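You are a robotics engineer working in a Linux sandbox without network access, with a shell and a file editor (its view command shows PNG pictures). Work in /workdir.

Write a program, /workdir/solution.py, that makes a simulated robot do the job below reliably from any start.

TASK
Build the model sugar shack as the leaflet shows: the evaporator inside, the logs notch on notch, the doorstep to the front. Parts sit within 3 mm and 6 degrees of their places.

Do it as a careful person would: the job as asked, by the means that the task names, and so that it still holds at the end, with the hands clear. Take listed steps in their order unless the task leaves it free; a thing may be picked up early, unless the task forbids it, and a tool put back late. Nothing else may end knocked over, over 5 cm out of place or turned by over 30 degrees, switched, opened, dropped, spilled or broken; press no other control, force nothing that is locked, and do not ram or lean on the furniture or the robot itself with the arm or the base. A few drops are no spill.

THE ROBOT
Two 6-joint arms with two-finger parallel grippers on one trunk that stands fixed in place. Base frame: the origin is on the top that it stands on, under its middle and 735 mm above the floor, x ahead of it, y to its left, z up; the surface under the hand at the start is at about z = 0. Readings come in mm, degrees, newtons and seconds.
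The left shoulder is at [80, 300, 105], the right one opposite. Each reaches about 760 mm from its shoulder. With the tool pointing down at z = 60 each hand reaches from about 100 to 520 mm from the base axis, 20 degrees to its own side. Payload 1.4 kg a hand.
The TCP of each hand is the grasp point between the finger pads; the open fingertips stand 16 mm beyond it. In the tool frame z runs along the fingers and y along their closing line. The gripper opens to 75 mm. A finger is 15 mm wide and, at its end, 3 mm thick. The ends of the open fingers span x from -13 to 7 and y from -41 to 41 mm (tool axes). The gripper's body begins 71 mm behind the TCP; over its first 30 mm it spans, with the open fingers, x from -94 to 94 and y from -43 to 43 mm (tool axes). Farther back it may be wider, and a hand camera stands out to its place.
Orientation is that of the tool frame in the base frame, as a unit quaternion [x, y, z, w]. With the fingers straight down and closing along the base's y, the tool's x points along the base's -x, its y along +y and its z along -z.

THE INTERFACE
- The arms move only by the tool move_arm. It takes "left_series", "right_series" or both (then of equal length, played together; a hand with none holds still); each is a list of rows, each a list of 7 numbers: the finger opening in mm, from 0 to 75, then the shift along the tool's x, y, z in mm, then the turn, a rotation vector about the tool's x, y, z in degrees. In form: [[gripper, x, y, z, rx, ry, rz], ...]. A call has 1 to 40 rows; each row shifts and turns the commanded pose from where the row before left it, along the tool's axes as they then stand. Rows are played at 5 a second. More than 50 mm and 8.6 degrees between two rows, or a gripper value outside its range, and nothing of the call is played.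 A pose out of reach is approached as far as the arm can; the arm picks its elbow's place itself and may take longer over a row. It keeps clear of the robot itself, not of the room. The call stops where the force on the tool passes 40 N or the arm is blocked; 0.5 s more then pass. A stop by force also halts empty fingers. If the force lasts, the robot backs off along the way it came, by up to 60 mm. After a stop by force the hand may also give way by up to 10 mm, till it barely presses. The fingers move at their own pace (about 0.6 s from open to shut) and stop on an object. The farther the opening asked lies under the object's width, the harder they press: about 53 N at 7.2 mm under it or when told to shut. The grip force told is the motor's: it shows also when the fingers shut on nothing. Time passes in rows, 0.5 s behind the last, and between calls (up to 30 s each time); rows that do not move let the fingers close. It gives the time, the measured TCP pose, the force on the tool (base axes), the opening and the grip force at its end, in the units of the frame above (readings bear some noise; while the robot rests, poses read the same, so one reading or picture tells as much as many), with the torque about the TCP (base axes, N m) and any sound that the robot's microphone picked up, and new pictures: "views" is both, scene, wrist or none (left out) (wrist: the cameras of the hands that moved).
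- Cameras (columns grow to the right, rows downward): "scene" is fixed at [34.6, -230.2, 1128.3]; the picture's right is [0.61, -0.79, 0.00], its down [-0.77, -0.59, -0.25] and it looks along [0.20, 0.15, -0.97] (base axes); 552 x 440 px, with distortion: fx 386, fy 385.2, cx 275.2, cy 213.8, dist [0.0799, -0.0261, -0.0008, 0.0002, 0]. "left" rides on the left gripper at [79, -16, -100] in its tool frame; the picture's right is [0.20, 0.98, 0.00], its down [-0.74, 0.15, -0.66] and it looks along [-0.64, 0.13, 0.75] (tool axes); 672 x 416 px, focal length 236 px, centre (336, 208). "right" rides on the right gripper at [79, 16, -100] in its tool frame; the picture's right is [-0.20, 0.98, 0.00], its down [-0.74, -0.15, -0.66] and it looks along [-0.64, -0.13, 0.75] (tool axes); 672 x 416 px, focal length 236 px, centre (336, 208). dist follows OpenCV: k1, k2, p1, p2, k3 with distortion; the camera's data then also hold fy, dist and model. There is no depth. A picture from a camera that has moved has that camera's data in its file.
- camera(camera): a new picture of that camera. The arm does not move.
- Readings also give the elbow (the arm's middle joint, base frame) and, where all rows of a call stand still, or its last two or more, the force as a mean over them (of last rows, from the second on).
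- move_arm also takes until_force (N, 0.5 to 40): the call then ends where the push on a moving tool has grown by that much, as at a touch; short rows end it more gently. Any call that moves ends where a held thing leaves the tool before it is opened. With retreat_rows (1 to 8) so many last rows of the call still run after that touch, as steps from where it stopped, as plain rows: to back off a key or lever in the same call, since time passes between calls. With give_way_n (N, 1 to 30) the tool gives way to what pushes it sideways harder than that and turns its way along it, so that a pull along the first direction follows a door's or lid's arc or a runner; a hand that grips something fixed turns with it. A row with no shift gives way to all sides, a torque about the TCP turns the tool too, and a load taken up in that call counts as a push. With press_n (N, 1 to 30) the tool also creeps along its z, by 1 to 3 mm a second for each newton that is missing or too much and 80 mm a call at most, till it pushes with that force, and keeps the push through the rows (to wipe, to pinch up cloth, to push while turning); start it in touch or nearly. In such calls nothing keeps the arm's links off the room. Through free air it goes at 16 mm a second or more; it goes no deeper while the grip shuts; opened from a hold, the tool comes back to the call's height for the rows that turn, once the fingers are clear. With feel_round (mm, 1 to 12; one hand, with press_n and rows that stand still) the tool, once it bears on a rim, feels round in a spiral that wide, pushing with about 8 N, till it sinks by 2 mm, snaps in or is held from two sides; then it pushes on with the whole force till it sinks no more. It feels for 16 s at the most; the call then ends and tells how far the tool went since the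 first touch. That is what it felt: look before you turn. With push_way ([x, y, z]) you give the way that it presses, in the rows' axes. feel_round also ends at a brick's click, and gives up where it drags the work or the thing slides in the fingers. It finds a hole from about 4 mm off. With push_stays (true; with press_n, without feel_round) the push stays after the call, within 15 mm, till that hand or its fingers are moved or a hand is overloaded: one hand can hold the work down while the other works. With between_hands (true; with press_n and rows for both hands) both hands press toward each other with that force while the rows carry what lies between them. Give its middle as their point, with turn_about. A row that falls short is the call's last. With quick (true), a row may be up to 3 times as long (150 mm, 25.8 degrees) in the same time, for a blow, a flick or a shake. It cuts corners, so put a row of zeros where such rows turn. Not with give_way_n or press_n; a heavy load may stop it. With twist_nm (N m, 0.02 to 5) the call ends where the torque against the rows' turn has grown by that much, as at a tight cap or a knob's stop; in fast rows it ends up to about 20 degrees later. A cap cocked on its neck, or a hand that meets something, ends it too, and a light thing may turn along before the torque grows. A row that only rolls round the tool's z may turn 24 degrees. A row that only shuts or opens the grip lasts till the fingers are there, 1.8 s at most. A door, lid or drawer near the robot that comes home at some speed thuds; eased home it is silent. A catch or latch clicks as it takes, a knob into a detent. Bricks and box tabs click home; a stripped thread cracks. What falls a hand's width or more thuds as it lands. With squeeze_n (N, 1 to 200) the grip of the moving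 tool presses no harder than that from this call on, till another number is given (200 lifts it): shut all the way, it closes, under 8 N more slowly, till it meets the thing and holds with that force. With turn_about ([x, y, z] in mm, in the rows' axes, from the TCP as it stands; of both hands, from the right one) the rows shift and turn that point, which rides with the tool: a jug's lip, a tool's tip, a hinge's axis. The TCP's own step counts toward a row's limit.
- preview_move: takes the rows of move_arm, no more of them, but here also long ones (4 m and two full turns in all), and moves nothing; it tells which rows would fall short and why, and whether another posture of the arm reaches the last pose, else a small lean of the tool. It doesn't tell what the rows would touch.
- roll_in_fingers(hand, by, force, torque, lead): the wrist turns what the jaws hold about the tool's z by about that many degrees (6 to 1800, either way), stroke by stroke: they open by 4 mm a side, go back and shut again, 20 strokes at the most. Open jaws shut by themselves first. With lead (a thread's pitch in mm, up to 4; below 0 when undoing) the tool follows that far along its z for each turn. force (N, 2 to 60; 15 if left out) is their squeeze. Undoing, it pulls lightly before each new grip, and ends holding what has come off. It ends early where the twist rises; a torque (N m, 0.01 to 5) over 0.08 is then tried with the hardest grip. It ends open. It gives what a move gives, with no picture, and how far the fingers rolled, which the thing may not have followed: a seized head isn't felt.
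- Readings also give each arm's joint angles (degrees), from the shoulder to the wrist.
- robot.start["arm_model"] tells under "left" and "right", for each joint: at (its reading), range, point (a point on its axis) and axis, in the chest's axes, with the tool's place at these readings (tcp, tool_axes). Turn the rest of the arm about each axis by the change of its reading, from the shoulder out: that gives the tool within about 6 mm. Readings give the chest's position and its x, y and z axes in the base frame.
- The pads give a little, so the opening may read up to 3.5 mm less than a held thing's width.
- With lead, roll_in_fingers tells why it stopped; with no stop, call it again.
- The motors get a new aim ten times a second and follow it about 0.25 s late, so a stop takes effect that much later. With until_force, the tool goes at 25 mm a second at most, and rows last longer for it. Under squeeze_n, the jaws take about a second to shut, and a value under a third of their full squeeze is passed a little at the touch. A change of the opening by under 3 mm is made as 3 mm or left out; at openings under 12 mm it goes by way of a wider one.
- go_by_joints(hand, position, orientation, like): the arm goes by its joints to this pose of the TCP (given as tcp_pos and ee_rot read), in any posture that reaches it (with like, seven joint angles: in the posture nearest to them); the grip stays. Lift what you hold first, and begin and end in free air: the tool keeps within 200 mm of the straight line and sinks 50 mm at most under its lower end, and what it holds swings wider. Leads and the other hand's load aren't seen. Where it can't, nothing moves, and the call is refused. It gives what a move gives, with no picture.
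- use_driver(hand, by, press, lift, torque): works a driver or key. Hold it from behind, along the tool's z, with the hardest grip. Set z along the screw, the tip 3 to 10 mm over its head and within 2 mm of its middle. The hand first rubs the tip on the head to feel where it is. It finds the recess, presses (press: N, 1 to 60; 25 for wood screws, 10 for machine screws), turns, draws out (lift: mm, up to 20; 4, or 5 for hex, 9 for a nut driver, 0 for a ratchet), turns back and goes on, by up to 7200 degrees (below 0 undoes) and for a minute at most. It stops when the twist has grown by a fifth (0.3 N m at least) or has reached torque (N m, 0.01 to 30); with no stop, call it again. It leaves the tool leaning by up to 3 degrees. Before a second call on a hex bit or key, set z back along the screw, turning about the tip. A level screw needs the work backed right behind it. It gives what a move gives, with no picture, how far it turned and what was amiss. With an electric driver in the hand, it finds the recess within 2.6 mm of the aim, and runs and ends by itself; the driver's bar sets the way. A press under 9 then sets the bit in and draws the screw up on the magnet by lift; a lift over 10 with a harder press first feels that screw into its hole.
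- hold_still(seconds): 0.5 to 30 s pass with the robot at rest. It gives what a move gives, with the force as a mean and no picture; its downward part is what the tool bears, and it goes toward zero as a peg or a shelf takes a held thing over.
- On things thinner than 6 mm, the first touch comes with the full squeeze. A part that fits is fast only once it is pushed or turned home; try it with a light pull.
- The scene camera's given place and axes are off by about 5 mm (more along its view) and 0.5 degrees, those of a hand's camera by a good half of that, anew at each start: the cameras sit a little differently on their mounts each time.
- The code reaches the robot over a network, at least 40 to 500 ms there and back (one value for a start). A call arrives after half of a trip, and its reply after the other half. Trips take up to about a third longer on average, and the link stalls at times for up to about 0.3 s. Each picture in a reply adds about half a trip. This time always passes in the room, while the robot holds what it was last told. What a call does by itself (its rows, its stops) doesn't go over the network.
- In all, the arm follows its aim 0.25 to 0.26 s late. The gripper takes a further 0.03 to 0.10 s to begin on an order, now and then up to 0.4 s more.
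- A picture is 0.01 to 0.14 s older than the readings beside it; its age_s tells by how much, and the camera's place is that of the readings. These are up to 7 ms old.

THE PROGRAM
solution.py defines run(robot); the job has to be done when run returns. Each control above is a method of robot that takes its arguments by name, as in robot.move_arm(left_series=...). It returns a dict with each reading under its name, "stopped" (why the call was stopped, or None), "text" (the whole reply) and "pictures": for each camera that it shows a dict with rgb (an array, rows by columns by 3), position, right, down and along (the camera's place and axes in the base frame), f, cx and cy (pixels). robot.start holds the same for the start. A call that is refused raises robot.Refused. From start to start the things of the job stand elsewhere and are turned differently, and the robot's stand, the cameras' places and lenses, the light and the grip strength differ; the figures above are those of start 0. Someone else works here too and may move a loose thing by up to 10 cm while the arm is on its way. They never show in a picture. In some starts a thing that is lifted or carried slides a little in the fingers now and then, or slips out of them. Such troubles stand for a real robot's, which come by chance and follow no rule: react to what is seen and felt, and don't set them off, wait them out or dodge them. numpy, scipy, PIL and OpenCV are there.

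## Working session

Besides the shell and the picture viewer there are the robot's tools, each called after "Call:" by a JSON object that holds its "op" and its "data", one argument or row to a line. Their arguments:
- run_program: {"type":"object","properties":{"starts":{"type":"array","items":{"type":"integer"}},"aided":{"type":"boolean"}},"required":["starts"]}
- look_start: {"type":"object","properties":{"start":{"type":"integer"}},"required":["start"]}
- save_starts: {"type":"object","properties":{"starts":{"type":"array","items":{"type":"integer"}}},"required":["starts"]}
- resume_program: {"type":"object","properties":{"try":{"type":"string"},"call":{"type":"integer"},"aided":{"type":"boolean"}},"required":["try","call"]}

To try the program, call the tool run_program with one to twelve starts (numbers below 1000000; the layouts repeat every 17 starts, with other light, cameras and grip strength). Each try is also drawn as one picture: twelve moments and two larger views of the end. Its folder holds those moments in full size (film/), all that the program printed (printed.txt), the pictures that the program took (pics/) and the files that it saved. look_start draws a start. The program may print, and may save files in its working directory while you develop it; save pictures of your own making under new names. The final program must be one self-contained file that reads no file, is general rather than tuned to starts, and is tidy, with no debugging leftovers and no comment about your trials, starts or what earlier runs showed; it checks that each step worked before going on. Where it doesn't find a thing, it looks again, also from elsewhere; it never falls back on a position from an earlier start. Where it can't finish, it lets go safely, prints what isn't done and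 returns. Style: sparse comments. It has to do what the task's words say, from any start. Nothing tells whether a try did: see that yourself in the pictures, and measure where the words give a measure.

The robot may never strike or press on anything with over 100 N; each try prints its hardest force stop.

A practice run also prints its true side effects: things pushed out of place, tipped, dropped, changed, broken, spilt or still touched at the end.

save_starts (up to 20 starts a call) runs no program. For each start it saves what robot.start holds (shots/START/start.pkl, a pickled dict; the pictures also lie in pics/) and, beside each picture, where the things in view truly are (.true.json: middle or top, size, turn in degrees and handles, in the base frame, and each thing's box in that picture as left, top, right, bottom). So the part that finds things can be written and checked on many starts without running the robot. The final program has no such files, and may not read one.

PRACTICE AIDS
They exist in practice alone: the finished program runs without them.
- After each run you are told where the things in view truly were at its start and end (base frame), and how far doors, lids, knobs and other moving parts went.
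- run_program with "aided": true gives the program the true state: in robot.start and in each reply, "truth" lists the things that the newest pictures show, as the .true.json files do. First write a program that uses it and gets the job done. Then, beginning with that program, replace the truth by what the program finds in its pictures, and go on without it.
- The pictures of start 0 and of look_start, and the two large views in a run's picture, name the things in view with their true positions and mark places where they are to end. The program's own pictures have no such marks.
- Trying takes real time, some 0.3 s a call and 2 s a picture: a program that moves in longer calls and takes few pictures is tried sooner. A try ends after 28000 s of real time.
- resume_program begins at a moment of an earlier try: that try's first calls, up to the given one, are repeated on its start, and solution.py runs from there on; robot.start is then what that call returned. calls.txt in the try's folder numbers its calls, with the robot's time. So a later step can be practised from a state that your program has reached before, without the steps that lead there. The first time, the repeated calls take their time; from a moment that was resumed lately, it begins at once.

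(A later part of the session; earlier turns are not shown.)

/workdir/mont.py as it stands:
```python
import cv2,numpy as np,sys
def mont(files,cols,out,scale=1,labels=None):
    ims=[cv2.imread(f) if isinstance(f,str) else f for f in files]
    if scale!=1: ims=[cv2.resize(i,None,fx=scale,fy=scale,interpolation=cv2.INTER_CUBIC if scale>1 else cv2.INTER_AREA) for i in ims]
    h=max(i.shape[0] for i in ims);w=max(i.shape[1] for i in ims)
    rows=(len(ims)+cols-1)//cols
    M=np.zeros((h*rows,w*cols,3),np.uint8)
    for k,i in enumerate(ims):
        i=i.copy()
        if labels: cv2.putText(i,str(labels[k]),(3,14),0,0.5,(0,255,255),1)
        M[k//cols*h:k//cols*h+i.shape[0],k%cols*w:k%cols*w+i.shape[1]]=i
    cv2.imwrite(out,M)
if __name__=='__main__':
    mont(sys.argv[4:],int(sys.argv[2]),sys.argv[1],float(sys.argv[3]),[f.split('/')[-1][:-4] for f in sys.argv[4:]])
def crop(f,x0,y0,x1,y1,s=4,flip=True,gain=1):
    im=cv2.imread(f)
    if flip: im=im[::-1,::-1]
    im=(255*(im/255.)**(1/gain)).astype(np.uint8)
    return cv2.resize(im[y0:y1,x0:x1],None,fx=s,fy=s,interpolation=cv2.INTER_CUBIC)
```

Call:
{"op": "run_program", "data": {
  "starts": [0,1,2,3,4,5,7,11]
}}

```text
start 0: the program ran to its end; ended at 1343 s after 1219 calls; force stops 0; side effects: shack cupola is still touched; picture: runs/016_start0/film.png
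truly, at the start (base frame, mm): model base middle [340.0, 75.0, 15.0], turned -1.0 degrees; short log middle [295.0, 372.0, 9.0], turned -8.0 degrees; short log middle [504.0, 378.0, 9.0], turned 0.0 degrees; long log middle [177.0, 240.0, 9.0], turned -96.0 degrees; long log middle [304.0, 263.0, 9.0], turned 99.0 degrees; short log middle [327.0, 424.0, 9.0], turned 5.0 degrees; short log middle [468.0, 413.0, 9.0], turned 1.0 degrees; long log middle [353.0, 251.0, 9.0], turned -91.0 degrees; long log middle [419.0, 262.0, 9.0], turned -85.0 degrees; short log middle [268.0, 489.0, 9.0], turned 1.0 degrees; short log middle [511.0, 493.0, 9.0], turned 8.0 degrees; long log middle [461.0, 248.0, 9.0], turned -90.0 degrees; long log middle [503.0, 225.0, 9.0], turned -90.0 degrees; gable middle [489.0, -298.0, 24.0], turned -165.0 degrees; gable middle [484.0, -405.0, 24.0], turned 77.0 degrees; red roof middle [410.0, -110.0, 33.0], turned -5.0 degrees
truly, at the end (base frame, mm): model base middle [340.0, 75.0, 15.0], turned -1.0 degrees; short log middle [289.0, 76.0, 31.0], turned -91.0 degrees; long log middle [342.0, 42.0, 75.0], turned -1.0 degrees; short log middle [289.0, 76.0, 49.0], turned -90.0 degrees; red roof middle [340.0, 76.0, 111.0], turned -1.0 degrees; white cupola middle [340.0, 77.0, 173.0], turned -1.0 degrees; blue model door middle [335.0, 21.0, 42.0], turned -1.0 degrees; model chimney middle [262.0, -347.0, 70.0], turned -99.0 degrees; model barrel middle [139.0, -130.0, 20.0], turned 34.0 degrees; leaflet middle [646.0, 137.0, 133.0], turned -92.0 degrees
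the cupola does not go into its place
the cupola does not go into its place
the cupola does not go into its place
the cupola does not go into its place
there is no room to set the cupola down
the cupola does not go into its place
there is no room to set the cupola down
the cupola does not go into its place
there is no room to set the cupola down
t1343 calls 1219 pics 138

start 1: the program ran to its end; ended at 575 s after 448 calls; force stops 0; side effects: shack short1 is still touched; picture: runs/016_start1/film.png
truly, at the start (base frame, mm): model base middle [396.0, 126.0, 15.0], turned -84.0 degrees; short log middle [310.0, 476.0, 9.0], turned -6.0 degrees; short log middle [491.0, 465.0, 9.0], turned -2.0 degrees; long log middle [203.0, 253.0, 9.0], turned -50.0 degrees; long log middle [319.0, 348.0, 9.0], turned -84.0 degrees; short log middle [297.0, 520.0, 9.0], turned 3.0 degrees; short log middle [522.0, 518.0, 9.0], turned -8.0 degrees; long log middle [372.0, 359.0, 9.0], turned -91.0 degrees; long log middle [425.0, 336.0, 9.0], turned -89.0 degrees; short log middle [225.0, 568.0, 9.0], turned 6.0 degrees; short log middle [429.0, 567.0, 9.0], turned 5.0 degrees; long log middle [461.0, 348.0, 9.0], turned -90.0 degrees; long log middle [512.0, 364.0, 9.0], turned -95.0 degrees; gable middle [200.0, -298.0, 24.0], turned 118.0 degrees; gable middle [620.0, -255.0, 24.0], turned -7.0 degrees; red roof middle [464.0, -102.0, 33.0], turned -87.0 degrees
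truly, at the end (base frame, mm): model base middle [396.0, 126.0, 15.0], turned -84.0 degrees; short log middle [311.0, 477.0, 32.0], turned -6.0 degrees; short log middle [491.0, 465.0, 9.0], turned -2.0 degrees; long log middle [203.0, 253.0, 9.0], turned -50.0 degrees; long log middle [319.0, 348.0, 9.0], turned -84.0 degrees; short log middle [297.0, 520.0, 9.0], turned 3.0 degrees; short log middle [390.0, 175.0, 31.0], turned 6.0 degrees; long log middle [372.0, 359.0, 9.0], turned -91.0 degrees; long log middle [425.0, 336.0, 9.0], turned -89.0 degrees; short log middle [225.0, 568.0, 9.0], turned 6.0 degrees; short log middle [429.0, 567.0, 9.0], turned 5.0 degrees; long log middle [461.0, 348.0, 9.0], turned -90.0 degrees; long log middle [512.0, 364.0, 9.0], turned -95.0 degrees; gable middle [200.0, -298.0, 24.0], turned 118.0 degrees; white cupola middle [395.0, -337.0, 15.0], turned 125.0 degrees; model evaporator middle [396.0, 122.0, 31.0], turned -84.0 degrees
the evaporator does not go into its place
the evaporator does not go into its place
the short log does not lie as planned
the short log does not lie as planned
the short log does not lie as planned
the short log does not lie as planned
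the short log does not lie as planned
the short log does not lie as planned
the short log cannot be put down as it is held
there is no room to set the short log down
the short log cannot be put down as it is held
there is no room to set the short log down
the short log cannot be put down as it is held
there is no room to set the short log down
the short log cannot be put down as it is held
there is no room to set the short log down
the short log cannot be put down as it is held
t575 calls 448 pics 75

start 2: the program ran to its end; ended at 1557 s after 1265 calls; force stops 0; side effects: shack cupola is still touched; picture: runs/016_start2/film.png
truly, at the start (base frame, mm): model base middle [379.0, 136.0, 15.0], turned 90.0 degrees; short log middle [251.0, 457.0, 9.0], turned -6.0 degrees; short log middle [460.0, 465.0, 9.0], turned 0.0 degrees; long log middle [198.0, 348.0, 9.0], turned -72.0 degrees; long log middle [274.0, 339.0, 9.0], turned -106.0 degrees; short log middle [293.0, 514.0, 9.0], turned -13.0 degrees; short log middle [501.0, 518.0, 9.0], turned 11.0 degrees; long log middle [353.0, 364.0, 9.0], turned -86.0 degrees; long log middle [404.0, 366.0, 9.0], turned -87.0 degrees; short log middle [325.0, 593.0, 9.0], turned 13.0 degrees; short log middle [510.0, 579.0, 9.0], turned -18.0 degrees; long log middle [449.0, 346.0, 9.0], turned -84.0 degrees; long log middle [501.0, 349.0, 9.0], turned -88.0 degrees; gable middle [449.0, -260.0, 24.0], turned 83.0 degrees; gable middle [301.0, -305.0, 24.0], turned 134.0 degrees; red roof middle [452.0, -103.0, 33.0], turned 97.0 degrees
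truly, at the end (base frame, mm): model base middle [380.0, 136.0, 15.0], turned 90.0 degrees; short log middle [380.0, 86.0, 49.0], turned 1.0 degrees; short log middle [379.0, 193.0, 49.0], turned 0.0 degrees; long log middle [345.0, 139.0, 40.0], turned 90.0 degrees; short log middle [380.0, 86.0, 31.0], turned 0.0 degrees; short log middle [380.0, 85.0, 67.0], turned 1.0 degrees; long log middle [413.0, 140.0, 40.0], turned -90.0 degrees; long log middle [413.0, 140.0, 58.0], turned -89.0 degrees; short log middle [379.0, 193.0, 31.0], turned 0.0 degrees; long log middle [344.0, 138.0, 75.0], turned -89.0 degrees; long log middle [412.0, 139.0, 75.0], turned -89.0 degrees; gable middle [378.0, 85.0, 100.0], turned 91.0 degrees; red roof middle [377.0, 138.0, 111.0], turned 91.0 degrees; white cupola middle [376.0, 139.0, 173.0], turned 91.0 degrees; model chimney middle [456.0, -317.0, 70.0], turned -82.0 degrees; model barrel middle [138.0, -57.0, 20.0], turned -149.0 degrees
the cupola does not go into its place
the cupola does not go into its place
there is no room to set the cupola down
the cupola does not go into its place
there is no room to set the cupola down
the cupola does not go into its place
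there is no room to set the cupola down
the cupola does not go into its place
there is no room to set the cupola down
the cupola does not go into its place
t1557 calls 1265 pics 156

start 3: the program ran to its end; ended at 2176 s after 1742 calls; force stops 0; side effects: shack cupola is still touched; picture: runs/016_start3/film.png
truly, at the start (base frame, mm): model base middle [363.0, 77.0, 15.0], turned -7.0 degrees; short log middle [183.0, 370.0, 9.0], turned 14.0 degrees; short log middle [398.0, 404.0, 9.0], turned 1.0 degrees; long log middle [176.0, 252.0, 9.0], turned -100.0 degrees; long log middle [266.0, 309.0, 9.0], turned -88.0 degrees; short log middle [258.0, 454.0, 9.0], turned -14.0 degrees; short log middle [448.0, 469.0, 9.0], turned -8.0 degrees; long log middle [310.0, 299.0, 9.0], turned -93.0 degrees; long log middle [375.0, 291.0, 9.0], turned -89.0 degrees; short log middle [202.0, 527.0, 9.0], turned 15.0 degrees; short log middle [483.0, 536.0, 9.0], turned 23.0 degrees; long log middle [424.0, 301.0, 9.0], turned -92.0 degrees; long log middle [469.0, 295.0, 9.0], turned -91.0 degrees; gable middle [249.0, -335.0, 24.0], turned -37.0 degrees; gable middle [27.0, -157.0, 24.0], turned 129.0 degrees; red roof middle [367.0, -120.0, 33.0], turned -90.0 degrees
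truly, at the end (base frame, mm): model base middle [363.0, 77.0, 15.0], turned -7.0 degrees; short log middle [312.0, 82.0, 31.0], turned -97.0 degrees; short log middle [311.0, 83.0, 67.0], turned -96.0 degrees; long log middle [367.0, 111.0, 75.0], turned -6.0 degrees; short log middle [312.0, 83.0, 49.0], turned -96.0 degrees; long log middle [360.0, 43.0, 75.0], turned -6.0 degrees; gable middle [310.0, 83.0, 100.0], turned -6.0 degrees; red roof middle [361.0, 77.0, 111.0], turned -6.0 degrees; white cupola middle [360.0, 78.0, 173.0], turned 174.0 degrees; model chimney middle [399.0, -335.0, 70.0], turned -72.0 degrees; model barrel middle [368.0, -255.0, 20.0], turned -132.0 degrees; leaflet middle [599.0, 91.0, 133.0], turned -91.0 degrees
the left arm stopped: it fell short
the gable does not go into its place
it found no way there; nothing moved
the gable does not go into its place
the cupola is not where it was
the cupola does not go into its place
the cupola does not go into its place
the cupola does not go into its place
the cupola does not go into its place
the cupola does not go into its place
the cupola does not go into its place
the cupola does not go into its place
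the cupola does not go into its place
t2176 calls 1742 pics 180

start 4: the program ran to its end; ended at 1814 s after 1603 calls; force stops 0; side effects: shack cupola is still touched; picture: runs/016_start4/film.png
truly, at the start (base frame, mm): model base middle [245.0, -76.0, 15.0], turned 46.0 degrees; short log middle [304.0, 273.0, 9.0], turned 2.0 degrees; short log middle [572.0, 269.0, 9.0], turned -1.0 degrees; long log middle [215.0, 170.0, 9.0], turned -60.0 degrees; long log middle [321.0, 163.0, 9.0], turned -91.0 degrees; short log middle [302.0, 322.0, 9.0], turned -6.0 degrees; short log middle [432.0, 261.0, 9.0], turned 4.0 degrees; long log middle [363.0, 148.0, 9.0], turned -90.0 degrees; long log middle [411.0, 143.0, 9.0], turned -95.0 degrees; short log middle [448.0, 322.0, 9.0], turned 4.0 degrees; short log middle [373.0, 379.0, 9.0], turned 2.0 degrees; long log middle [467.0, 138.0, 9.0], turned -92.0 degrees; long log middle [515.0, 156.0, 9.0], turned -91.0 degrees; gable middle [533.0, -485.0, 24.0], turned 78.0 degrees; gable middle [357.0, -449.0, 24.0], turned -4.0 degrees; red roof middle [449.0, -303.0, 33.0], turned -89.0 degrees
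truly, at the end (base frame, mm): model base middle [245.0, -76.0, 15.0], turned 46.0 degrees; long log middle [222.0, -50.0, 40.0], turned 46.0 degrees; short log middle [284.0, -34.0, 31.0], turned -44.0 degrees; long log middle [269.0, -99.0, 75.0], turned -134.0 degrees; long log middle [221.0, -51.0, 58.0], turned -133.0 degrees; long log middle [220.0, -52.0, 75.0], turned -134.0 degrees; red roof middle [243.0, -77.0, 111.0], turned 46.0 degrees; white cupola middle [241.0, -78.0, 173.0], turned -134.0 degrees; model chimney middle [454.0, -422.0, 70.0], turned -81.0 degrees; model barrel middle [458.0, -17.0, 20.0], turned 79.0 degrees; leaflet middle [651.0, -73.0, 133.0], turned -88.0 degrees
the gable does not go into its place
it found no way there; nothing moved
the left arm stopped: it fell short
it found no way there; nothing moved
the cupola does not go into its place
the cupola does not go into its place
the cupola is not where it was
the cupola does not go into its place
the cupola does not go into its place
the cupola does not go into its place
the cupola is not where it was
the cupola does not go into its place
the cupola does not go into its place
t1814 calls 1603 pics 176

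start 5: the program ran to its end; ended at 1740 s after 1090 calls; force stops 0; side effects: none; picture: runs/016_start5/film.png
truly, at the start (base frame, mm): model base middle [165.0, -37.0, 15.0], turned -88.0 degrees; short log middle [261.0, 343.0, 9.0], turned 4.0 degrees; short log middle [468.0, 361.0, 9.0], turned -6.0 degrees; long log middle [212.0, 228.0, 9.0], turned -82.0 degrees; long log middle [277.0, 174.0, 9.0], turned -78.0 degrees; short log middle [313.0, 384.0, 9.0], turned 3.0 degrees; short log middle [455.0, 414.0, 9.0], turned -10.0 degrees; long log middle [357.0, 249.0, 9.0], turned -80.0 degrees; long log middle [412.0, 248.0, 9.0], turned -90.0 degrees; short log middle [275.0, 445.0, 9.0], turned -23.0 degrees; short log middle [461.0, 466.0, 9.0], turned 1.0 degrees; long log middle [469.0, 244.0, 9.0], turned -88.0 degrees; long log middle [516.0, 237.0, 9.0], turned -91.0 degrees; gable middle [654.0, -373.0, 24.0], turned -122.0 degrees; gable middle [132.0, -308.0, 24.0], turned 177.0 degrees; red roof middle [395.0, 40.0, 33.0], turned -79.0 degrees
truly, at the end (base frame, mm): model base middle [165.0, -37.0, 15.0], turned -88.0 degrees; short log middle [167.0, -97.0, 49.0], turned 2.0 degrees; short log middle [163.0, 12.0, 31.0], turned 2.0 degrees; long log middle [131.0, -45.0, 76.0], turned -88.0 degrees; long log middle [199.0, -42.0, 58.0], turned -88.0 degrees; short log middle [163.0, 11.0, 67.0], turned 3.0 degrees; short log middle [167.0, -97.0, 67.0], turned 3.0 degrees; long log middle [199.0, -41.0, 40.0], turned -88.0 degrees; long log middle [131.0, -45.0, 58.0], turned 92.0 degrees; short log middle [163.0, 11.0, 49.0], turned 2.0 degrees; short log middle [167.0, -96.0, 31.0], turned 2.0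 degrees; long log middle [131.0, -44.0, 40.0], turned -88.0 degrees; long log middle [199.0, -40.0, 76.0], turned -87.0 degrees; gable middle [163.0, 8.0, 102.0], turned -88.0 degrees; gable middle [132.0, -308.0, 24.0], turned 177.0 degrees; red roof middle [395.0, 40.0, 33.0], turned -79.0 degrees
no hand can bring the door to its place
no door is to be found
the short log does not lie as planned
the short log does not lie as planned
the short log does not lie as planned
the short log does not lie as planned
the long log does not lie as planned
the short log does not go into its place
the short log does not go into its place
there is no room to set the short log down
the long log does not lie as planned
it found no way there; nothing moved
it found no way there; nothing moved
it found no way there; nothing moved
it found no way there; nothing moved
it found no way there; nothing moved
it found no way there; nothing moved
it found no way there; nothing moved
it found no way there; nothing moved
the right arm stopped: it fell short
it found no way there; nothing moved
t1740 calls 1090 pics 173

start 7: the program ran to its end; ended at 1385 s after 1429 calls; force stops 0; side effects: shack cupola is still touched; picture: runs/016_start7/film.png
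truly, at the start (base frame, mm): model base middle [304.0, 21.0, 15.0], turned -33.0 degrees; short log middle [204.0, 368.0, 9.0], turned 4.0 degrees; short log middle [536.0, 373.0, 9.0], turned 8.0 degrees; long log middle [194.0, 260.0, 9.0], turned -109.0 degrees; long log middle [283.0, 237.0, 9.0], turned -84.0 degrees; short log middle [334.0, 393.0, 9.0], turned 6.0 degrees; short log middle [469.0, 423.0, 9.0], turned 1.0 degrees; long log middle [366.0, 251.0, 9.0], turned -81.0 degrees; long log middle [422.0, 263.0, 9.0], turned -93.0 degrees; short log middle [271.0, 471.0, 9.0], turned -146.0 degrees; short log middle [409.0, 515.0, 9.0], turned -153.0 degrees; long log middle [467.0, 255.0, 9.0], turned -94.0 degrees; long log middle [526.0, 209.0, 9.0], turned -87.0 degrees; gable middle [422.0, -433.0, 24.0], turned 65.0 degrees; gable middle [657.0, -413.0, 24.0], turned 38.0 degrees; red roof middle [454.0, -214.0, 33.0], turned -103.0 degrees
truly, at the end (base frame, mm): model base middle [304.0, 21.0, 15.0], turned -33.0 degrees; short log middle [352.0, -12.0, 49.0], turned 57.0 degrees; long log middle [288.0, -11.0, 40.0], turned -33.0 degrees; short log middle [352.0, -12.0, 31.0], turned -123.0 degrees; red roof middle [303.0, 19.0, 111.0], turned -33.0 degrees; white cupola middle [303.0, 19.0, 171.0], turned 147.0 degrees; model chimney middle [249.0, -381.0, 70.0], turned -96.0 degrees; model barrel middle [337.0, -206.0, 20.0], turned -161.0 degrees; leaflet middle [655.0, 34.0, 133.0], turned -91.0 degrees
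the cupola does not go into its place
the cupola does not go into its place
the cupola does not go into its place
the cupola does not go into its place
the cupola does not go into its place
the cupola does not go into its place
there is no room to set the cupola down
the cupola does not go into its place
there is no room to set the cupola down
the cupola does not go into its place
t1385 calls 1429 pics 153

start 11: the program ran to its end; ended at 1585 s after 1282 calls; force stops 0; side effects: shack long5 is still touched; picture: runs/016_start11/film.png
truly, at the start (base frame, mm): model base middle [345.0, 69.0, 15.0], turned -99.0 degrees; short log middle [284.0, 415.0, 9.0], turned 3.0 degrees; short log middle [461.0, 427.0, 9.0], turned -3.0 degrees; long log middle [160.0, 313.0, 9.0], turned -78.0 degrees; long log middle [263.0, 303.0, 9.0], turned -93.0 degrees; short log middle [277.0, 471.0, 9.0], turned 9.0 degrees; short log middle [435.0, 469.0, 9.0], turned 5.0 degrees; long log middle [314.0, 282.0, 9.0], turned -80.0 degrees; long log middle [362.0, 298.0, 9.0], turned -90.0 degrees; short log middle [232.0, 554.0, 9.0], turned 8.0 degrees; short log middle [423.0, 548.0, 9.0], turned -12.0 degrees; long log middle [410.0, 285.0, 9.0], turned -90.0 degrees; long log middle [459.0, 286.0, 9.0], turned -96.0 degrees; gable middle [394.0, -341.0, 24.0], turned 176.0 degrees; gable middle [142.0, -101.0, 24.0], turned -5.0 degrees; red roof middle [414.0, -143.0, 33.0], turned -88.0 degrees
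truly, at the end (base frame, mm): model base middle [345.0, 69.0, 15.0], turned -99.0 degrees; short log middle [353.0, 118.0, 31.0], turned -9.0 degrees; short log middle [337.0, 11.0, 49.0], turned -9.0 degrees; long log middle [313.0, 70.0, 58.0], turned -99.0 degrees; long log middle [380.0, 59.0, 58.0], turned -99.0 degrees; short log middle [354.0, 118.0, 49.0], turned -9.0 degrees; short log middle [336.0, 12.0, 31.0], turned -9.0 degrees; long log middle [380.0, 58.0, 76.0], turned 81.0 degrees; long log middle [379.0, 60.0, 40.0], turned -99.0 degrees; short log middle [338.0, 11.0, 67.0], turned -9.0 degrees; short log middle [354.0, 118.0, 67.0], turned -9.0 degrees; long log middle [309.0, 70.0, 98.0], turned -99.0 degrees; long log middle [311.0, 70.0, 40.0], turned -99.0 degrees; gable middle [394.0, -341.0, 24.0], turned 176.0 degrees; gable middle [142.0, -101.0, 24.0], turned -5.0 degrees; red roof middle [414.0, -143.0, 33.0], turned -88.0 degrees
the long log does not lie as planned
the long log does not lie as planned
it found no way there; nothing moved
the long log does not lie as planned
it found no way there; nothing moved
it found no way there; nothing moved
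it found no way there; nothing moved
it found no way there; nothing moved
no short log is to be found
the long log does not lie as planned
the long log does not go into its place
the long log does not go into its place
there is no room to set the long log down
the long log does not go into its place
there is no room to set the long log down
the long log does not go into its place
there is no room to set the long log down
the long log does not go into its place
there is no room to set the long log down
the long log does not go into its place
t1584 calls 1282 pics 204
```

```bash
cd /workdir && grep -n "STEP\|TROUBLE\|LOWER\|CHECK\|PLAN" runs/016_start0/trace.txt | cut -c1-170 | head -90
```

```text
56:STEP 0 door t81 call 44
57: PLAN door left cost 0.1 at [ 234. -102.   -0.] grasp [-0.  5. 44.] w 29.6 29.6 tilt 10 spot None cpu 0.0
96:  LOWER True err [-0.58 -0.91 -1.11 -0.11 -0.08 -0.04]
105:  CHECK True m0.95 n87 share 0.9 [-0.22  1.79 -0.43  0.37  0.28  0.07]
106:STEP 1 evaporator t126 call 82
107: PLAN evaporator right cost 0.3 at [ 381. -227.   -0.] grasp [-3.  0. 30.] w 23.4 23.4 tilt 20 spot None cpu 0.0
149:  LOWER False err [-0.91  0.    5.72  0.07 -0.07  0.02]
169:  LOWER True err [ 0.37  0.37  1.1   0.12 -0.09  0.01]
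178:  CHECK True m0.90 n167 share 0.9 [-0.13  0.13 -1.76 -0.41 -0.42 -0.28]
179:STEP 2 short log t192 call 140
180: PLAN short log left cost 0.3 at [291. 376.   9.] grasp [ 0.  0. 14.] w 18 18.0 tilt 0 spot None cpu 0.3
223:  LOWER True err [-0.1   0.4  -0.01  0.11  0.01  0.08]
232:  CHECK True m0.87 n182 share 1.0 [ 0.62  0.32  0.15  1.11 -0.31  0.1 ]
233:STEP 3 short log t243 call 181
234: PLAN short log left cost 0.3 at [323. 428.   9.] grasp [ 0.  0. 12.] w 18 18.0 tilt 0 spot None cpu 0.3
275:  LOWER True err [-0.36  0.69 -0.29  0.03  0.09  0.14]
284:  CHECK True m0.88 n179 share 1.0 [ 0.56  0.16 -0.3   0.73 -0.63  0.19]
285:STEP 4 long log t287 call 222
286: PLAN long log left cost 0.7 at [172. 244.   9.] grasp [ 0.  0. 12.] w 18 18.0 tilt 0 spot None cpu 1.2
320:  LOWER True err [ 0.27 -0.33 -0.27  0.   -0.11 -0.06]
328:  CHECK True m0.92 n232 share 1.0 [ 0.08  0.36  1.21  4.35 -0.89  0.07]
329:STEP 5 long log t324 call 254
330: PLAN long log left cost 1.2 at [457. 252.   9.] grasp [22.  0. 12.] w 18 18.0 tilt 0 spot None cpu 0.6
368:  LOWER True err [ 0.17 -0.33 -0.38 -0.05 -0.09  0.14]
377:  CHECK True m0.92 n201 share 0.8 [-0.05 -0.87  0.29 -3.3   0.47  0.04]
378:STEP 6 short log t366 call 290
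379: PLAN short log left cost 0.2 at [261. 495.   9.] grasp [ 0.  0. 12.] w 18 18.0 tilt 0 spot None cpu 0.2
416:  LOWER True err [-0.4  -0.08 -0.34  0.06  0.09 -0.13]
424:  CHECK True m0.94 n228 share 1.0 [ 0.1   0.23 -0.22  4.29  0.21 -0.01]
425:STEP 7 short log t407 call 326
426: PLAN short log left cost 0.3 at [462. 417.   9.] grasp [ 2.  0. 14.] w 18 18.0 tilt 10 spot None cpu 0.2
462:  LOWER True err [-0.26 -0.02 -0.52  0.04  0.07 -0.11]
469:  CHECK True m0.97 n231 share 1.0 [ 0.86  0.3  -1.    4.72  0.02  0.17]
470:STEP 8 long log t446 call 361
471: PLAN long log left cost 0.2 at [497. 228.   9.] grasp [ 0.  0. 12.] w 18 18.0 tilt 0 spot None cpu 0.4
513:  LOWER True err [ 0.16 -0.4  -0.64  0.02 -0.06  0.05]
521:  CHECK True m0.92 n221 share 1.0 [-0.14  0.01 -0.07  1.49 -0.02  0.13]
522:STEP 9 long log t492 call 400
523: PLAN long log left cost 0.7 at [296. 267.   9.] grasp [20.  0. 14.] w 18 18.0 tilt 10 spot None cpu 0.4
572:  LOWER True err [-0.01 -0.51 -0.58 -0.08 -0.1   0.02]
581:  CHECK True m0.88 n192 share 0.6 [-1.97 -1.28  4.37 -5.39  2.86  0.51]
582:STEP 10 short log t540 call 446
583: PLAN short log left cost 0.3 at [497. 382.   9.] grasp [ 2.  0. 14.] w 18 18.0 tilt 10 spot None cpu 0.2
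620:  LOWER True err [-0.16  0.15  0.17 -0.03  0.08  0.04]
628:  CHECK True m0.92 n235 share 1.0 [-0.36  0.   -0.73  4.21  0.12 -0.06]
629:STEP 11 short log t579 call 481
630: PLAN short log left cost 0.4 at [504. 500.   9.] grasp [ 2.  0. 14.] w 18 18.0 tilt 10 spot None cpu 0.2
669:  LOWER True err [ 0.33 -0.22 -1.21 -0.06 -0.07  0.09]
676:  CHECK True m0.96 n230 share 1.0 [ 0.49 -0.92 -1.79  3.69  0.03  0.05]
677:STEP 12 long log t623 call 520
678: PLAN long log left cost 0.3 at [411. 265.   9.] grasp [-2.  0. 14.] w 18 18.0 tilt 10 spot None cpu 0.4
713:  LOWER True err [ 0.06  0.57 -0.59  0.09  0.06  0.12]
721:  CHECK True m0.92 n228 share 1.0 [-0.5   0.01  0.4  -3.99  0.61  0.24]
722:STEP 13 long log t660 call 553
723: PLAN long log left cost 0.7 at [344. 254.   9.] grasp [ 3.  0. 16.] w 18 18.0 tilt 10 spot None cpu 0.2
763:  LOWER True err [ 0.43  0.34 -0.38 -0.16 -0.05  0.16]
771:  CHECK True m0.91 n228 share 1.0 [ 0.54  0.36 -0.44  2.85 -0.46  0.19]
772:STEP 14 gable t700 call 589
773: PLAN gable right cost 0.2 at [ 475. -405.   -0.] grasp [-0.  1. 32.] w 18 18.0 tilt 20 spot None cpu 0.0
815:  LOWER True err [-0.3   0.5   0.44  0.12 -0.03  0.11]
825:  CHECK True m0.93 n142 share 1.0 [-0.04 -0.17  0.36  0.22 -0.17 -0.44]
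826:STEP 15 gable t752 call 632
827: PLAN gable right cost 0.6 at [ 481. -297.   -0.] grasp [-0.  1. 32.] w 18 18.0 tilt 30 spot None cpu 0.0
874:  LOWER True err [-0.69  0.1  -0.14 -0.05  0.01 -0.04]
883:  CHECK True m0.96 n114 share 0.9 [ 0.67  2.15 -2.01  1.08 -0.93 -0.26]
884:STEP 16 roof t807 call 680
885: PLAN roof left cost 0.6 at [ 402. -108.   -0.] grasp [-2.  0. 62.] w 22 22.0 tilt 30 spot None cpu 0.0
929:  LOWER True err [ 0.02 -0.29  0.   -0.01  0.11 -0.06]
938:  CHECK True m0.96 n165 share 0.7 [-0.08 -0.15 -0.19  0.27  0.21 -0.42]
939:STEP 17 cupola t863 call 724
940: PLAN cupola right cost 1.0 at [ 271. -462.   -0.] grasp [-3.  0. 22.] w 36 36.0 tilt 40 spot None cpu 0.0
983:  LOWER False err [ 0.53 -0.31  5.9   0.16 -0.37 -0.03]
1007:  LOWER False err [ 0.06 -0.44  7.08  0.13 -0.48 -0.06]
1023:  LOWER False err [-0.86  0.49 15.75  0.32 -0.18  0.14]
1046:  LOWER False err [-0.04  0.61  6.91  0.26 -0.38  0.08]
1049: TROUBLE the cupola does not go into its place call 810
1050:STEP 17 cupola t950 call 810
1076:  LOWER False err [ 1.48 -0.02  6.47  0.22 -0.61 -0.16]
1100:  LOWER False err [ 1.45  0.02  6.93  0.22 -0.53 -0.16]
1124:  LOWER False err [ 1.38  0.11  7.42  0.27 -0.71 -0.15]
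1144:  LOWER False err [ 1.72 -0.22  7.51  0.11 -0.45 -0.14]
1147: TROUBLE the cupola does not go into its place call 886
1160:  LOWER True err [ 1.07  0.34  0.59  0.13 -0.35 -0.05]
1168:STEP 17 cupola t1035 call 903
1169: PLAN cupola right cost 0.1 at [343. -71.   0.] grasp [-1.  0. 23.] w 36 36.0 tilt 10 spot [157.  88.   0.] cpu 2.4
1203:  LOWER True err [-0.16 -0.14  0.93 -0.03  0.08 -0.07]
1212:STEP 17 cupola t1074 call 937
1213: PLAN cupola left cost 0.3 at [157.  89.   0.] grasp [ 1.  0. 23.] w 36 36.0 tilt 20 spot None cpu 0.0
1258:  LOWER False err [-0.68 -0.33  5.96 -0.15 -0.15 -0.09]
1277:  LOWER False err [ 0.07  0.29  6.44 -0.41 -0.36  0.05]
```

View /workdir/runs/016_start0/film.png

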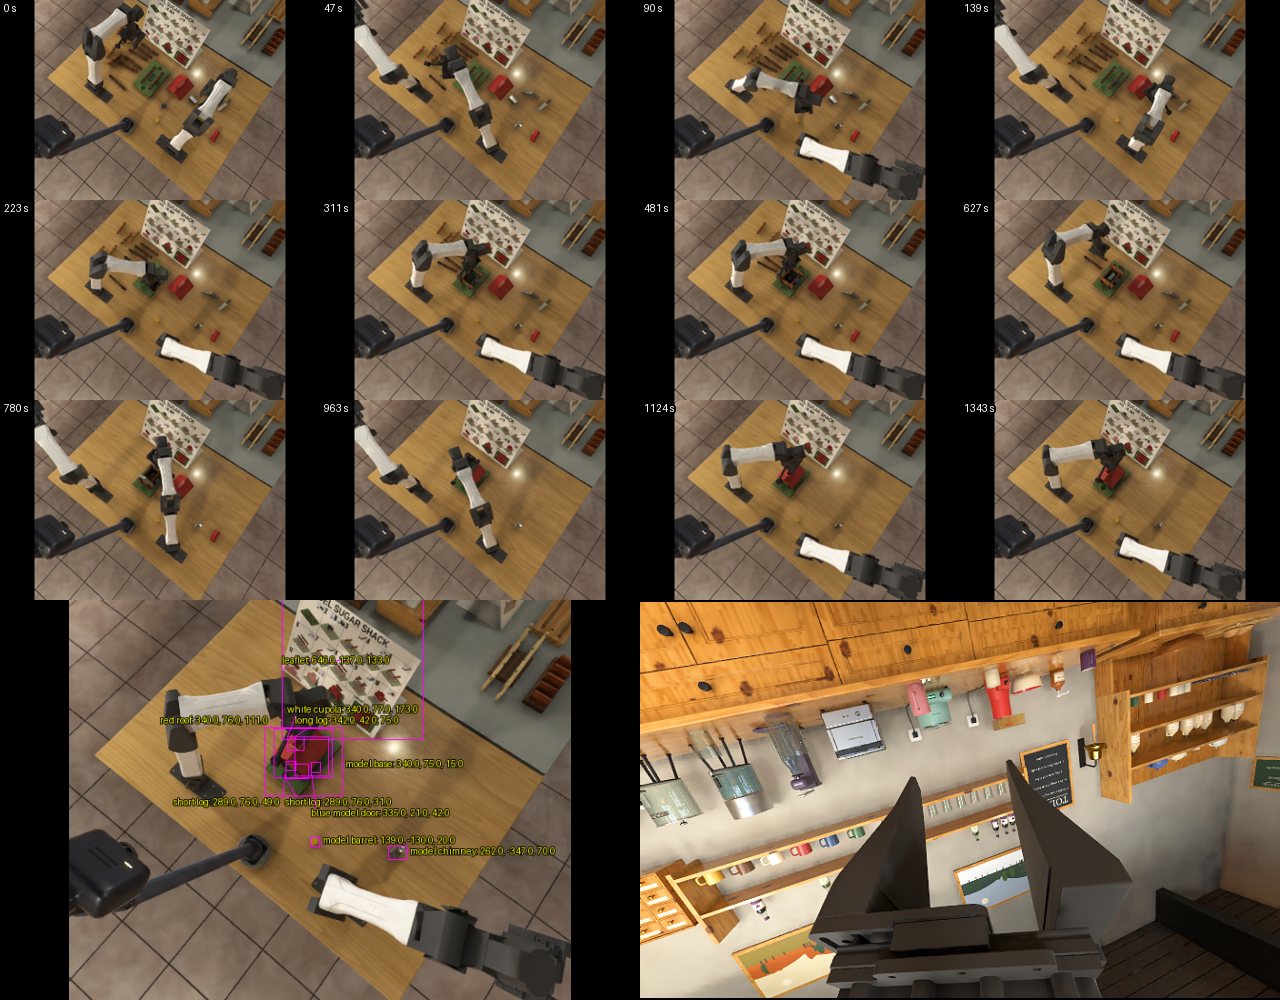

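```bash
cd /workdir && for d in runs/016_*; do echo $d $(stat -c %y $d/ov/001.jpg | cut -c12-19) $(stat -c %y $d/trace.txt | cut -c12-19) $(tail -1 $d/trace.txt); done; du -sh runs; df -h . | tail -1; sed -n 960,985p runs/016_start0/trace.txt | cut -c1-200; grep -h -A400 "STEP 17" runs/016_start[2347]/trace.txt | grep LOWER | awk '{printf "%s ", $0}' | sed 's/LOWER False err//g' | tr -s ' ' | cut -c1-1500
```

```text
runs/016_start0 17:04:05 17:36:29 END t1343 calls 1219 pics 138 cpu 84
runs/016_start1 17:04:47 17:17:46 END t575 calls 448 pics 75 cpu 72
runs/016_start11 17:04:41 17:41:42 END t1584 calls 1282 pics 204 cpu 152
runs/016_start2 17:04:05 17:39:41 END t1557 calls 1265 pics 156 cpu 105
runs/016_start3 17:03:57 18:01:23 END t2176 calls 1742 pics 180 cpu 113
runs/016_start4 17:04:47 17:50:55 END t1814 calls 1603 pics 176 cpu 120
runs/016_start5 17:04:50 17:45:46 END t1740 calls 1090 pics 173 cpu 401
runs/016_start7 17:04:04 17:39:23 END t1385 calls 1429 pics 153 cpu 97
1.2G	runs
/dev/vda        252G  2.8G   79G   4% /
  look #100 right call 742 shift [ 0.65  0.41 -0.14  0.01  0.04  0.07] chi0.84 cup0.72 + [] - [] ? []
 PUT call 742
   nudge z180.1 err [-0.75 -0.67 -1.22 -0.13  0.47  0.04] dq [ 0.08  0.05  0.04  0.25  0.37 -0.  ] lag [-0.28 -1.07  0.53 -0.77 -0.83 -0.37]
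  travel right t893 4 to [331.  78. 179.] q [-61.  33.  51.  73.  56. -54.] err [-0.75 -0.67 -1.22]
       held fit m0.79 n157 px0.05 tool-axes shift [-0.37 -0.23 -0.3   0.31 -0.71  0.15] belief shift [0. 0. 0. 0. 0. 0.]
       held fit m0.78 n158 px0.14 tool-axes shift [-0.6  -0.45 -0.09  0.64 -0.82  0.31] belief shift [0. 0. 0. 0. 0. 0.]
  look #101 right call 745 shift [-0.27  0.33 -0.   -0.2  -0.33 -0.16] bas1.00 + [] - [] ? []
       base shift rel tool [-0.76  0.32  0.01  0.2   0.33  0.16]
   nudge z173.1 err [-0.14 -0.61 -1.72 -0.21  0.09  0.2 ] dq [ 0.03 -0.18  0.66 -0.4   0.06  0.27] lag [ 0.14 -0.79 -0.03 -0.2   0.29  0.07]
       held fit m0.74 n157 px0.11 tool-axes shift [-0.5  -0.22 -0.07  0.28 -0.66  0.15] belief shift [0. 0. 0. 0. 0. 0.]
       held fit m0.74 n158 px0.16 tool-axes shift [-0.58 -0.52 -0.21  0.73 -0.87  0.44] belief shift [0. 0. 0. 0. 0. 0.]
  look #102 right call 747 shift [-0.43  0.65 -0.26 -0.02 -0.05  0.05] bas0.98 + [] - [] ? []
       base shift rel tool [ 0.32 -0.55  0.26  0.02  0.06 -0.05]
   nudge z171.6 err [-0.12 -0.07 -0.96 -0.18  0.03  0.02] dq [-0.03  0.09  0.06  0.01 -0.06  0.02] lag [ 0.19 -0.15 -0.59 -0.01  0.06 -0.35]
   nudge z168.1 err [-0.36 -0.7  -1.37 -0.25  0.07  0.02] dq [-0.02 -0.05  0.35 -0.07 -0.06  0.03] lag [ 0.02 -0.81  0.27 -0.48  0.06 -0.03]
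   nudge z166.1 err [-1.13 -0.01  0.43 -0.06 -0.03  0.15] dq [-0.14 -0.16  0.15  0.01 -0.05  0.04] lag [ 0.14 -0.65  0.29 -0.45  0.05 -0.04]
   nudge z164.1 err [ 1.27 -0.18  0.11 -0.07 -0.23 -0.12] dq [ 0.06  0.09 -0.1  -0.07 -0.25  0.04] lag [ 0.1  -0.15  0.58 -0.39  0.25 -0.04]
   nudge z162.1 err [-0.49  0.06 -0.77 -0.14 -0.19  0.09] dq [-0.14 -0.13  0.44 -0.3  -0.24  0.05] lag [-0.01 -0.7   0.09 -0.13  0.61 -0.05]
   nudge z160.1 err [ 0.43 -0.38 -2.11 -0.22 -0.16 -0.03] dq [-0.02 -0.05  0.61 -0.47 -0.25  0.05] lag [ 0.19 -0.01 -0.19  0.08  0.74 -0.05]
   nudge z158.1 err [-0.11 -0.05  0.16 -0.1   0.    0.05] dq [-0.02  0.06 -0.14  0.14 -0.04  0.05] lag [ 0.02 -0.86  0.07 -0.14  0.65 -0.05]
   nudge z156.1 err [ 0.35 -0.06  1.79  0.28 -0.33  0.01] dq [-0.01 -0.37  0.31 -0.38 -0.14  0.06] lag [ 0.01 -0.56  0.22 -0.1   0.14 -0.06]
   nudge z154.1 err [-0.45  0.77  2.91  0.31 -0.29  0.06] dq [-0.13 -0.21 -0.23  0.04 -0.13 -0.04] lag [ 0.13  0.92  0.67 -0.41  0.48  0.04]
   nudge z154.1 err [ 0.53 -0.31  2.9   0.16 -0.37 -0.03] dq [-0.   -0.24 -0.15  0.03 -0.24  0.07] lag [ 0.17  1.06  0.57 -0.03  0.71 -0.07]
  LOWER False err [ 0.53 -0.31  5.9   0.16 -0.37 -0.03]
   nudge z173.1 err [ 0.67 -0.17 -4.8  -0.75  0.26 -0.07] dq [ 0.02  0.68 -0.11  0.21 -0.14  0.02] lag [ 0.12  0.48 -0.66  0.39  0.75 -0.02]
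       held fit m0.73 n156 px1.22 tool-axes shift [ 2.3  -0.02 -3.17  0.05  0.15  0.02] belief shift [ 2.27 -0.03 -3.19  0.06  0.11  0.03]
 [-0.27 0.07 6.21 -0.23 -0.43 0.06] [ 0.17 0.69 6.09 -0.27 -0.5 0.18] [-0.17 -0.47 6.09 -0.29 -0.26 0.06] [ 0.62 -0.54 6.24 -0.41 -0.26 0.12] [-0.27 -0.24 5.87 -0.3 -0.2 0.12] [ 0.09 0.3 6.16 -0.19 -0.21 0.14] [-0.2 -0.81 6.67 -0.39 -0.26 -0.03] [ 0.65 0.75 6.22 -0.33 -0.56 -0.21] [ 0.03 -0.04 6.08 -0.23 -0.2 -0.04] [-0.3 -0.36 6.34 -0.27 -0.44 -0.02] [-0.04 0.63 6.42 -0.2 -0.27 0.14] [ 0.52 0.3 6.25 -0.28 -0.38 0.18] [-0.2 -0.21 6.18 -0.17 -0.31 -0.07] [-0.04 0.21 6.21 -0.19 -0.55 -0.09] [-0.25 -0.31 6.4 -0.23 -0.34 -0. ] [-0.36 -0.66 6.18 -0.3 -0.22 0.06] [ 0.08 0.39 6.1 -0.18 -0.42 0.08] [ 0.27 0.47 6.34 -0.27 -0.35 0.27] [ 0.1 -0.69 6.11 -0.26 -0.24 0.06] [-0.26 -0.8 6.08 -0.22 -0.13 0.14] [ 0.35 0.82 6.07 -0.23 -0.31 0.18] [ 0.02 -0.83 6.3 -0.29 -0.41 -0.05] [-0.13 0.59 6.32 -0.23 -0.25 0.17] [-0.33 0.02 6.18 -0.17 -0.43 0.06] [-0.81 -0.65 5.71 -0.31 -0.29 -0.19] [-0.38 -0.37 6.17 -0.33 -0.38 -0.05] [ 0.52 0.41 6.18 -0.29 -0.38 0.02] [ 0.88 0.78 6.07 -0.3 -0.26 0.11] LOWER True err [ 0.74 -0.03 0.54 -0.05 -0.27 0.1 ] [-0.27 0.16 5.75 -0.11 -0.24 -0.01] [-0.44 -0.6 5.94 -0.35 -0.44 -0.13] [ 0.03 0.76 6.24 -0.33 -0.47 0.01] [-0.46 -0.09 6.16 -0.18 -0.27 -0.07] [-0.57 -0.38 5.97 -0.28 -0.31 -0.03] [-0.5 -0.51 6.14 -0.08 -0.16 -0.16] [-0.61 -0.67 6.28 -0.31 -0.41 -0.13] [-0.16 -0.44 6.21 -0.23 -0.32 -0.07] LOWER True err [ 0.01 0.5 -0.96 0.1 -0.03 0.02] LOWER True err [-0.46 0.39 0.88 0.03 0.04 0.05] [ 0.17 -0.28 6. 0.4 -0.22 0. ] [-0.23 0.18 6.13 0.17 -0.47 0.04] [ 0.04 0.3
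```

```bash
cd /workdir && python3 mont.py view/a.png 2 0.75 runs/016_start0/ov/{099,100,102,103}.jpg; sed -n 985,1008p runs/016_start0/trace.txt | cut -c1-150; ls view | head -50
```

```text
       held fit m0.73 n156 px1.22 tool-axes shift [ 2.3  -0.02 -3.17  0.05  0.15  0.02] belief shift [ 2.27 -0.03 -3.19  0.06  0.11  0.03]
       held fit m0.73 n157 px1.24 tool-axes shift [ 2.32 -0.07 -3.28  0.13  0.09  0.07] belief shift [ 2.27 -0.03 -3.19  0.06  0.11  0.03]
  look #103 right call 759 shift [ 0.33  0.12  0.74 -0.01 -0.08  0.04] bas1.00 cup0.73 + [] - [] ? []
       base shift rel tool [-0.55 -0.09 -0.74  0.01  0.08 -0.04]
   nudge z170.6 err [ 0.    0.03 -2.09 -0.42  0.36  0.21] dq [ 0.05  0.43 -0.35  0.32  0.2   0.25] lag [ 0.16 -1.35  0.9  -0.92  0.17  0.13]
   nudge z170.6 err [-1.    0.43 -1.16 -0.05  0.3   0.01] dq [-0.06  0.17 -0.12  0.23  0.21 -0.15] lag [-0.09 -1.04  0.56 -0.63 -0.57 -0.19]
   nudge z169.1 err [-0.03 -0.37 -0.36 -0.1   0.32 -0.14] dq [ 0.09  0.29 -0.5   0.54  0.19 -0.15] lag [ 0.06 -1.13  1.01 -1.01 -0.68  0.15]
   nudge z169.1 err [-1.17 -0.12 -1.38  0.03  0.16  0.  ] dq [-0.07 -0.21  0.6  -0.25  0.12 -0.15] lag [-0.08 -0.75 -0.01 -0.32 -0.72  0.15]
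   nudge z169.1 err [-1.   -1.35 -1.32 -0.23  0.31 -0.1 ] dq [ 0.02 -0.08  0.3   0.23  0.12 -0.15] lag [ 0.13  0.78 -0.93  0.17 -0.47  0.15]
   nudge z169.1 err [-0.01  0.72 -1.29 -0.14  0.2   0.01] dq [-0.01  0.39 -0.4   0.25  0.1  -0.04] lag [ 0.01  0.29 -0.17 -0.64 -0.56  0.04]
   nudge z169.1 err [-0.26  1.12 -1.43 -0.01  0.14  0.06] dq [-0.06  0.25 -0.11 -0.04  0.11 -0.04] lag [ 0.06 -1.11  0.56 -0.47 -0.11  0.04]
   nudge z169.1 err [-0.5  -0.71 -1.95 -0.1   0.29 -0.02] dq [ 0.06 -0.1   0.51 -0.15  0.21 -0.05] lag [ 0.09 -0.73 -0.11  0.15 -0.21  0.05]
   nudge z167.1 err [-1.33  0.24 -0.46 -0.14  0.21  0.12] dq [-0.12  0.1  -0.14  0.29  0.11 -0.05] lag [-0.03 -0.89  0.55 -0.71 -0.47  0.05]
   nudge z165.1 err [-0.08 -0.37 -0.19 -0.07  0.17 -0.05] dq [ 0.05  0.1  -0.18  0.25  0.11 -0.04] lag [ 0.11 -1.05  0.72 -0.76 -0.11  0.04]
   nudge z163.1 err [-1.64  0.04  0.42 -0.16  0.25  0.07] dq [-0.13  0.16 -0.46  0.64  0.11 -0.13] lag [-0.02 -0.99  1.   -1.14 -0.45  0.13]
   nudge z161.1 err [-0.59 -0.99  0.62  0.26  0.02 -0.09] dq [ 0.04 -0.5   0.66 -0.3   0.12 -0.12] lag [ 0.12 -0.34 -0.06 -0.39 -0.58  0.12]
   nudge z159.1 err [-1.6   0.26  1.09  0.2   0.05  0.09] dq [-0.14 -0.27  0.16  0.02  0.12 -0.12] lag [-0.01  1.   -0.23 -0.41 -0.7   0.12]
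   nudge z157.1 err [-0.15 -0.72  0.7  -0.23  0.07 -0.05] dq [ 0.01  0.14 -0.43  0.54 -0.06 -0.02] lag [ 0.16  0.67  0.9  -0.99 -0.64  0.02]
   nudge z155.1 err [-0.39 -0.53  3.19  0.25 -0.13  0.  ] dq [ 0.   -0.33 -0.15  0.2   0.01 -0.01] lag [-0.   -0.5   0.86 -0.88 -0.01  0.01]
   nudge z155.1 err [-0.58 -0.23  2.45  0.15 -0.14  0.03] dq [-0.06 -0.24 -0.13  0.18 -0.06 -0.02] lag [ 0.06  0.97  0.53 -0.56  0.06  0.02]
   nudge z153.1 err [-0.26 -0.13  4.29  0.19 -0.27  0.  ] dq [-0.07 -0.18 -0.6   0.49 -0.16 -0.01] lag [ 0.22  0.99  1.25 -1.09  0.16  0.01]
   nudge z153.1 err [ 0.06 -0.43  4.08  0.13 -0.48 -0.06] dq [-0.09 -0.28 -0.33  0.27 -0.39 -0.01] lag [ 0.36  1.22  1.06 -0.95  0.74  0.01]
  LOWER False err [ 0.06 -0.44  7.08  0.13 -0.48 -0.06]
   nudge z172.1 err [ 0.72 -0.88 -7.85 -0.97  0.33 -0.1 ] dq [ 0.05  0.53  0.81 -0.34 -0.19  0.04] lag [ 0.36  0.75 -1.58  0.94  0.72 -0.04]
a.png
b.png
f.png
f2.png
g.png
l6_0.png
l6_1.png
r6_0.png
r6_1.png
r6_2.png
s0.png
s10.png
s13.png
```

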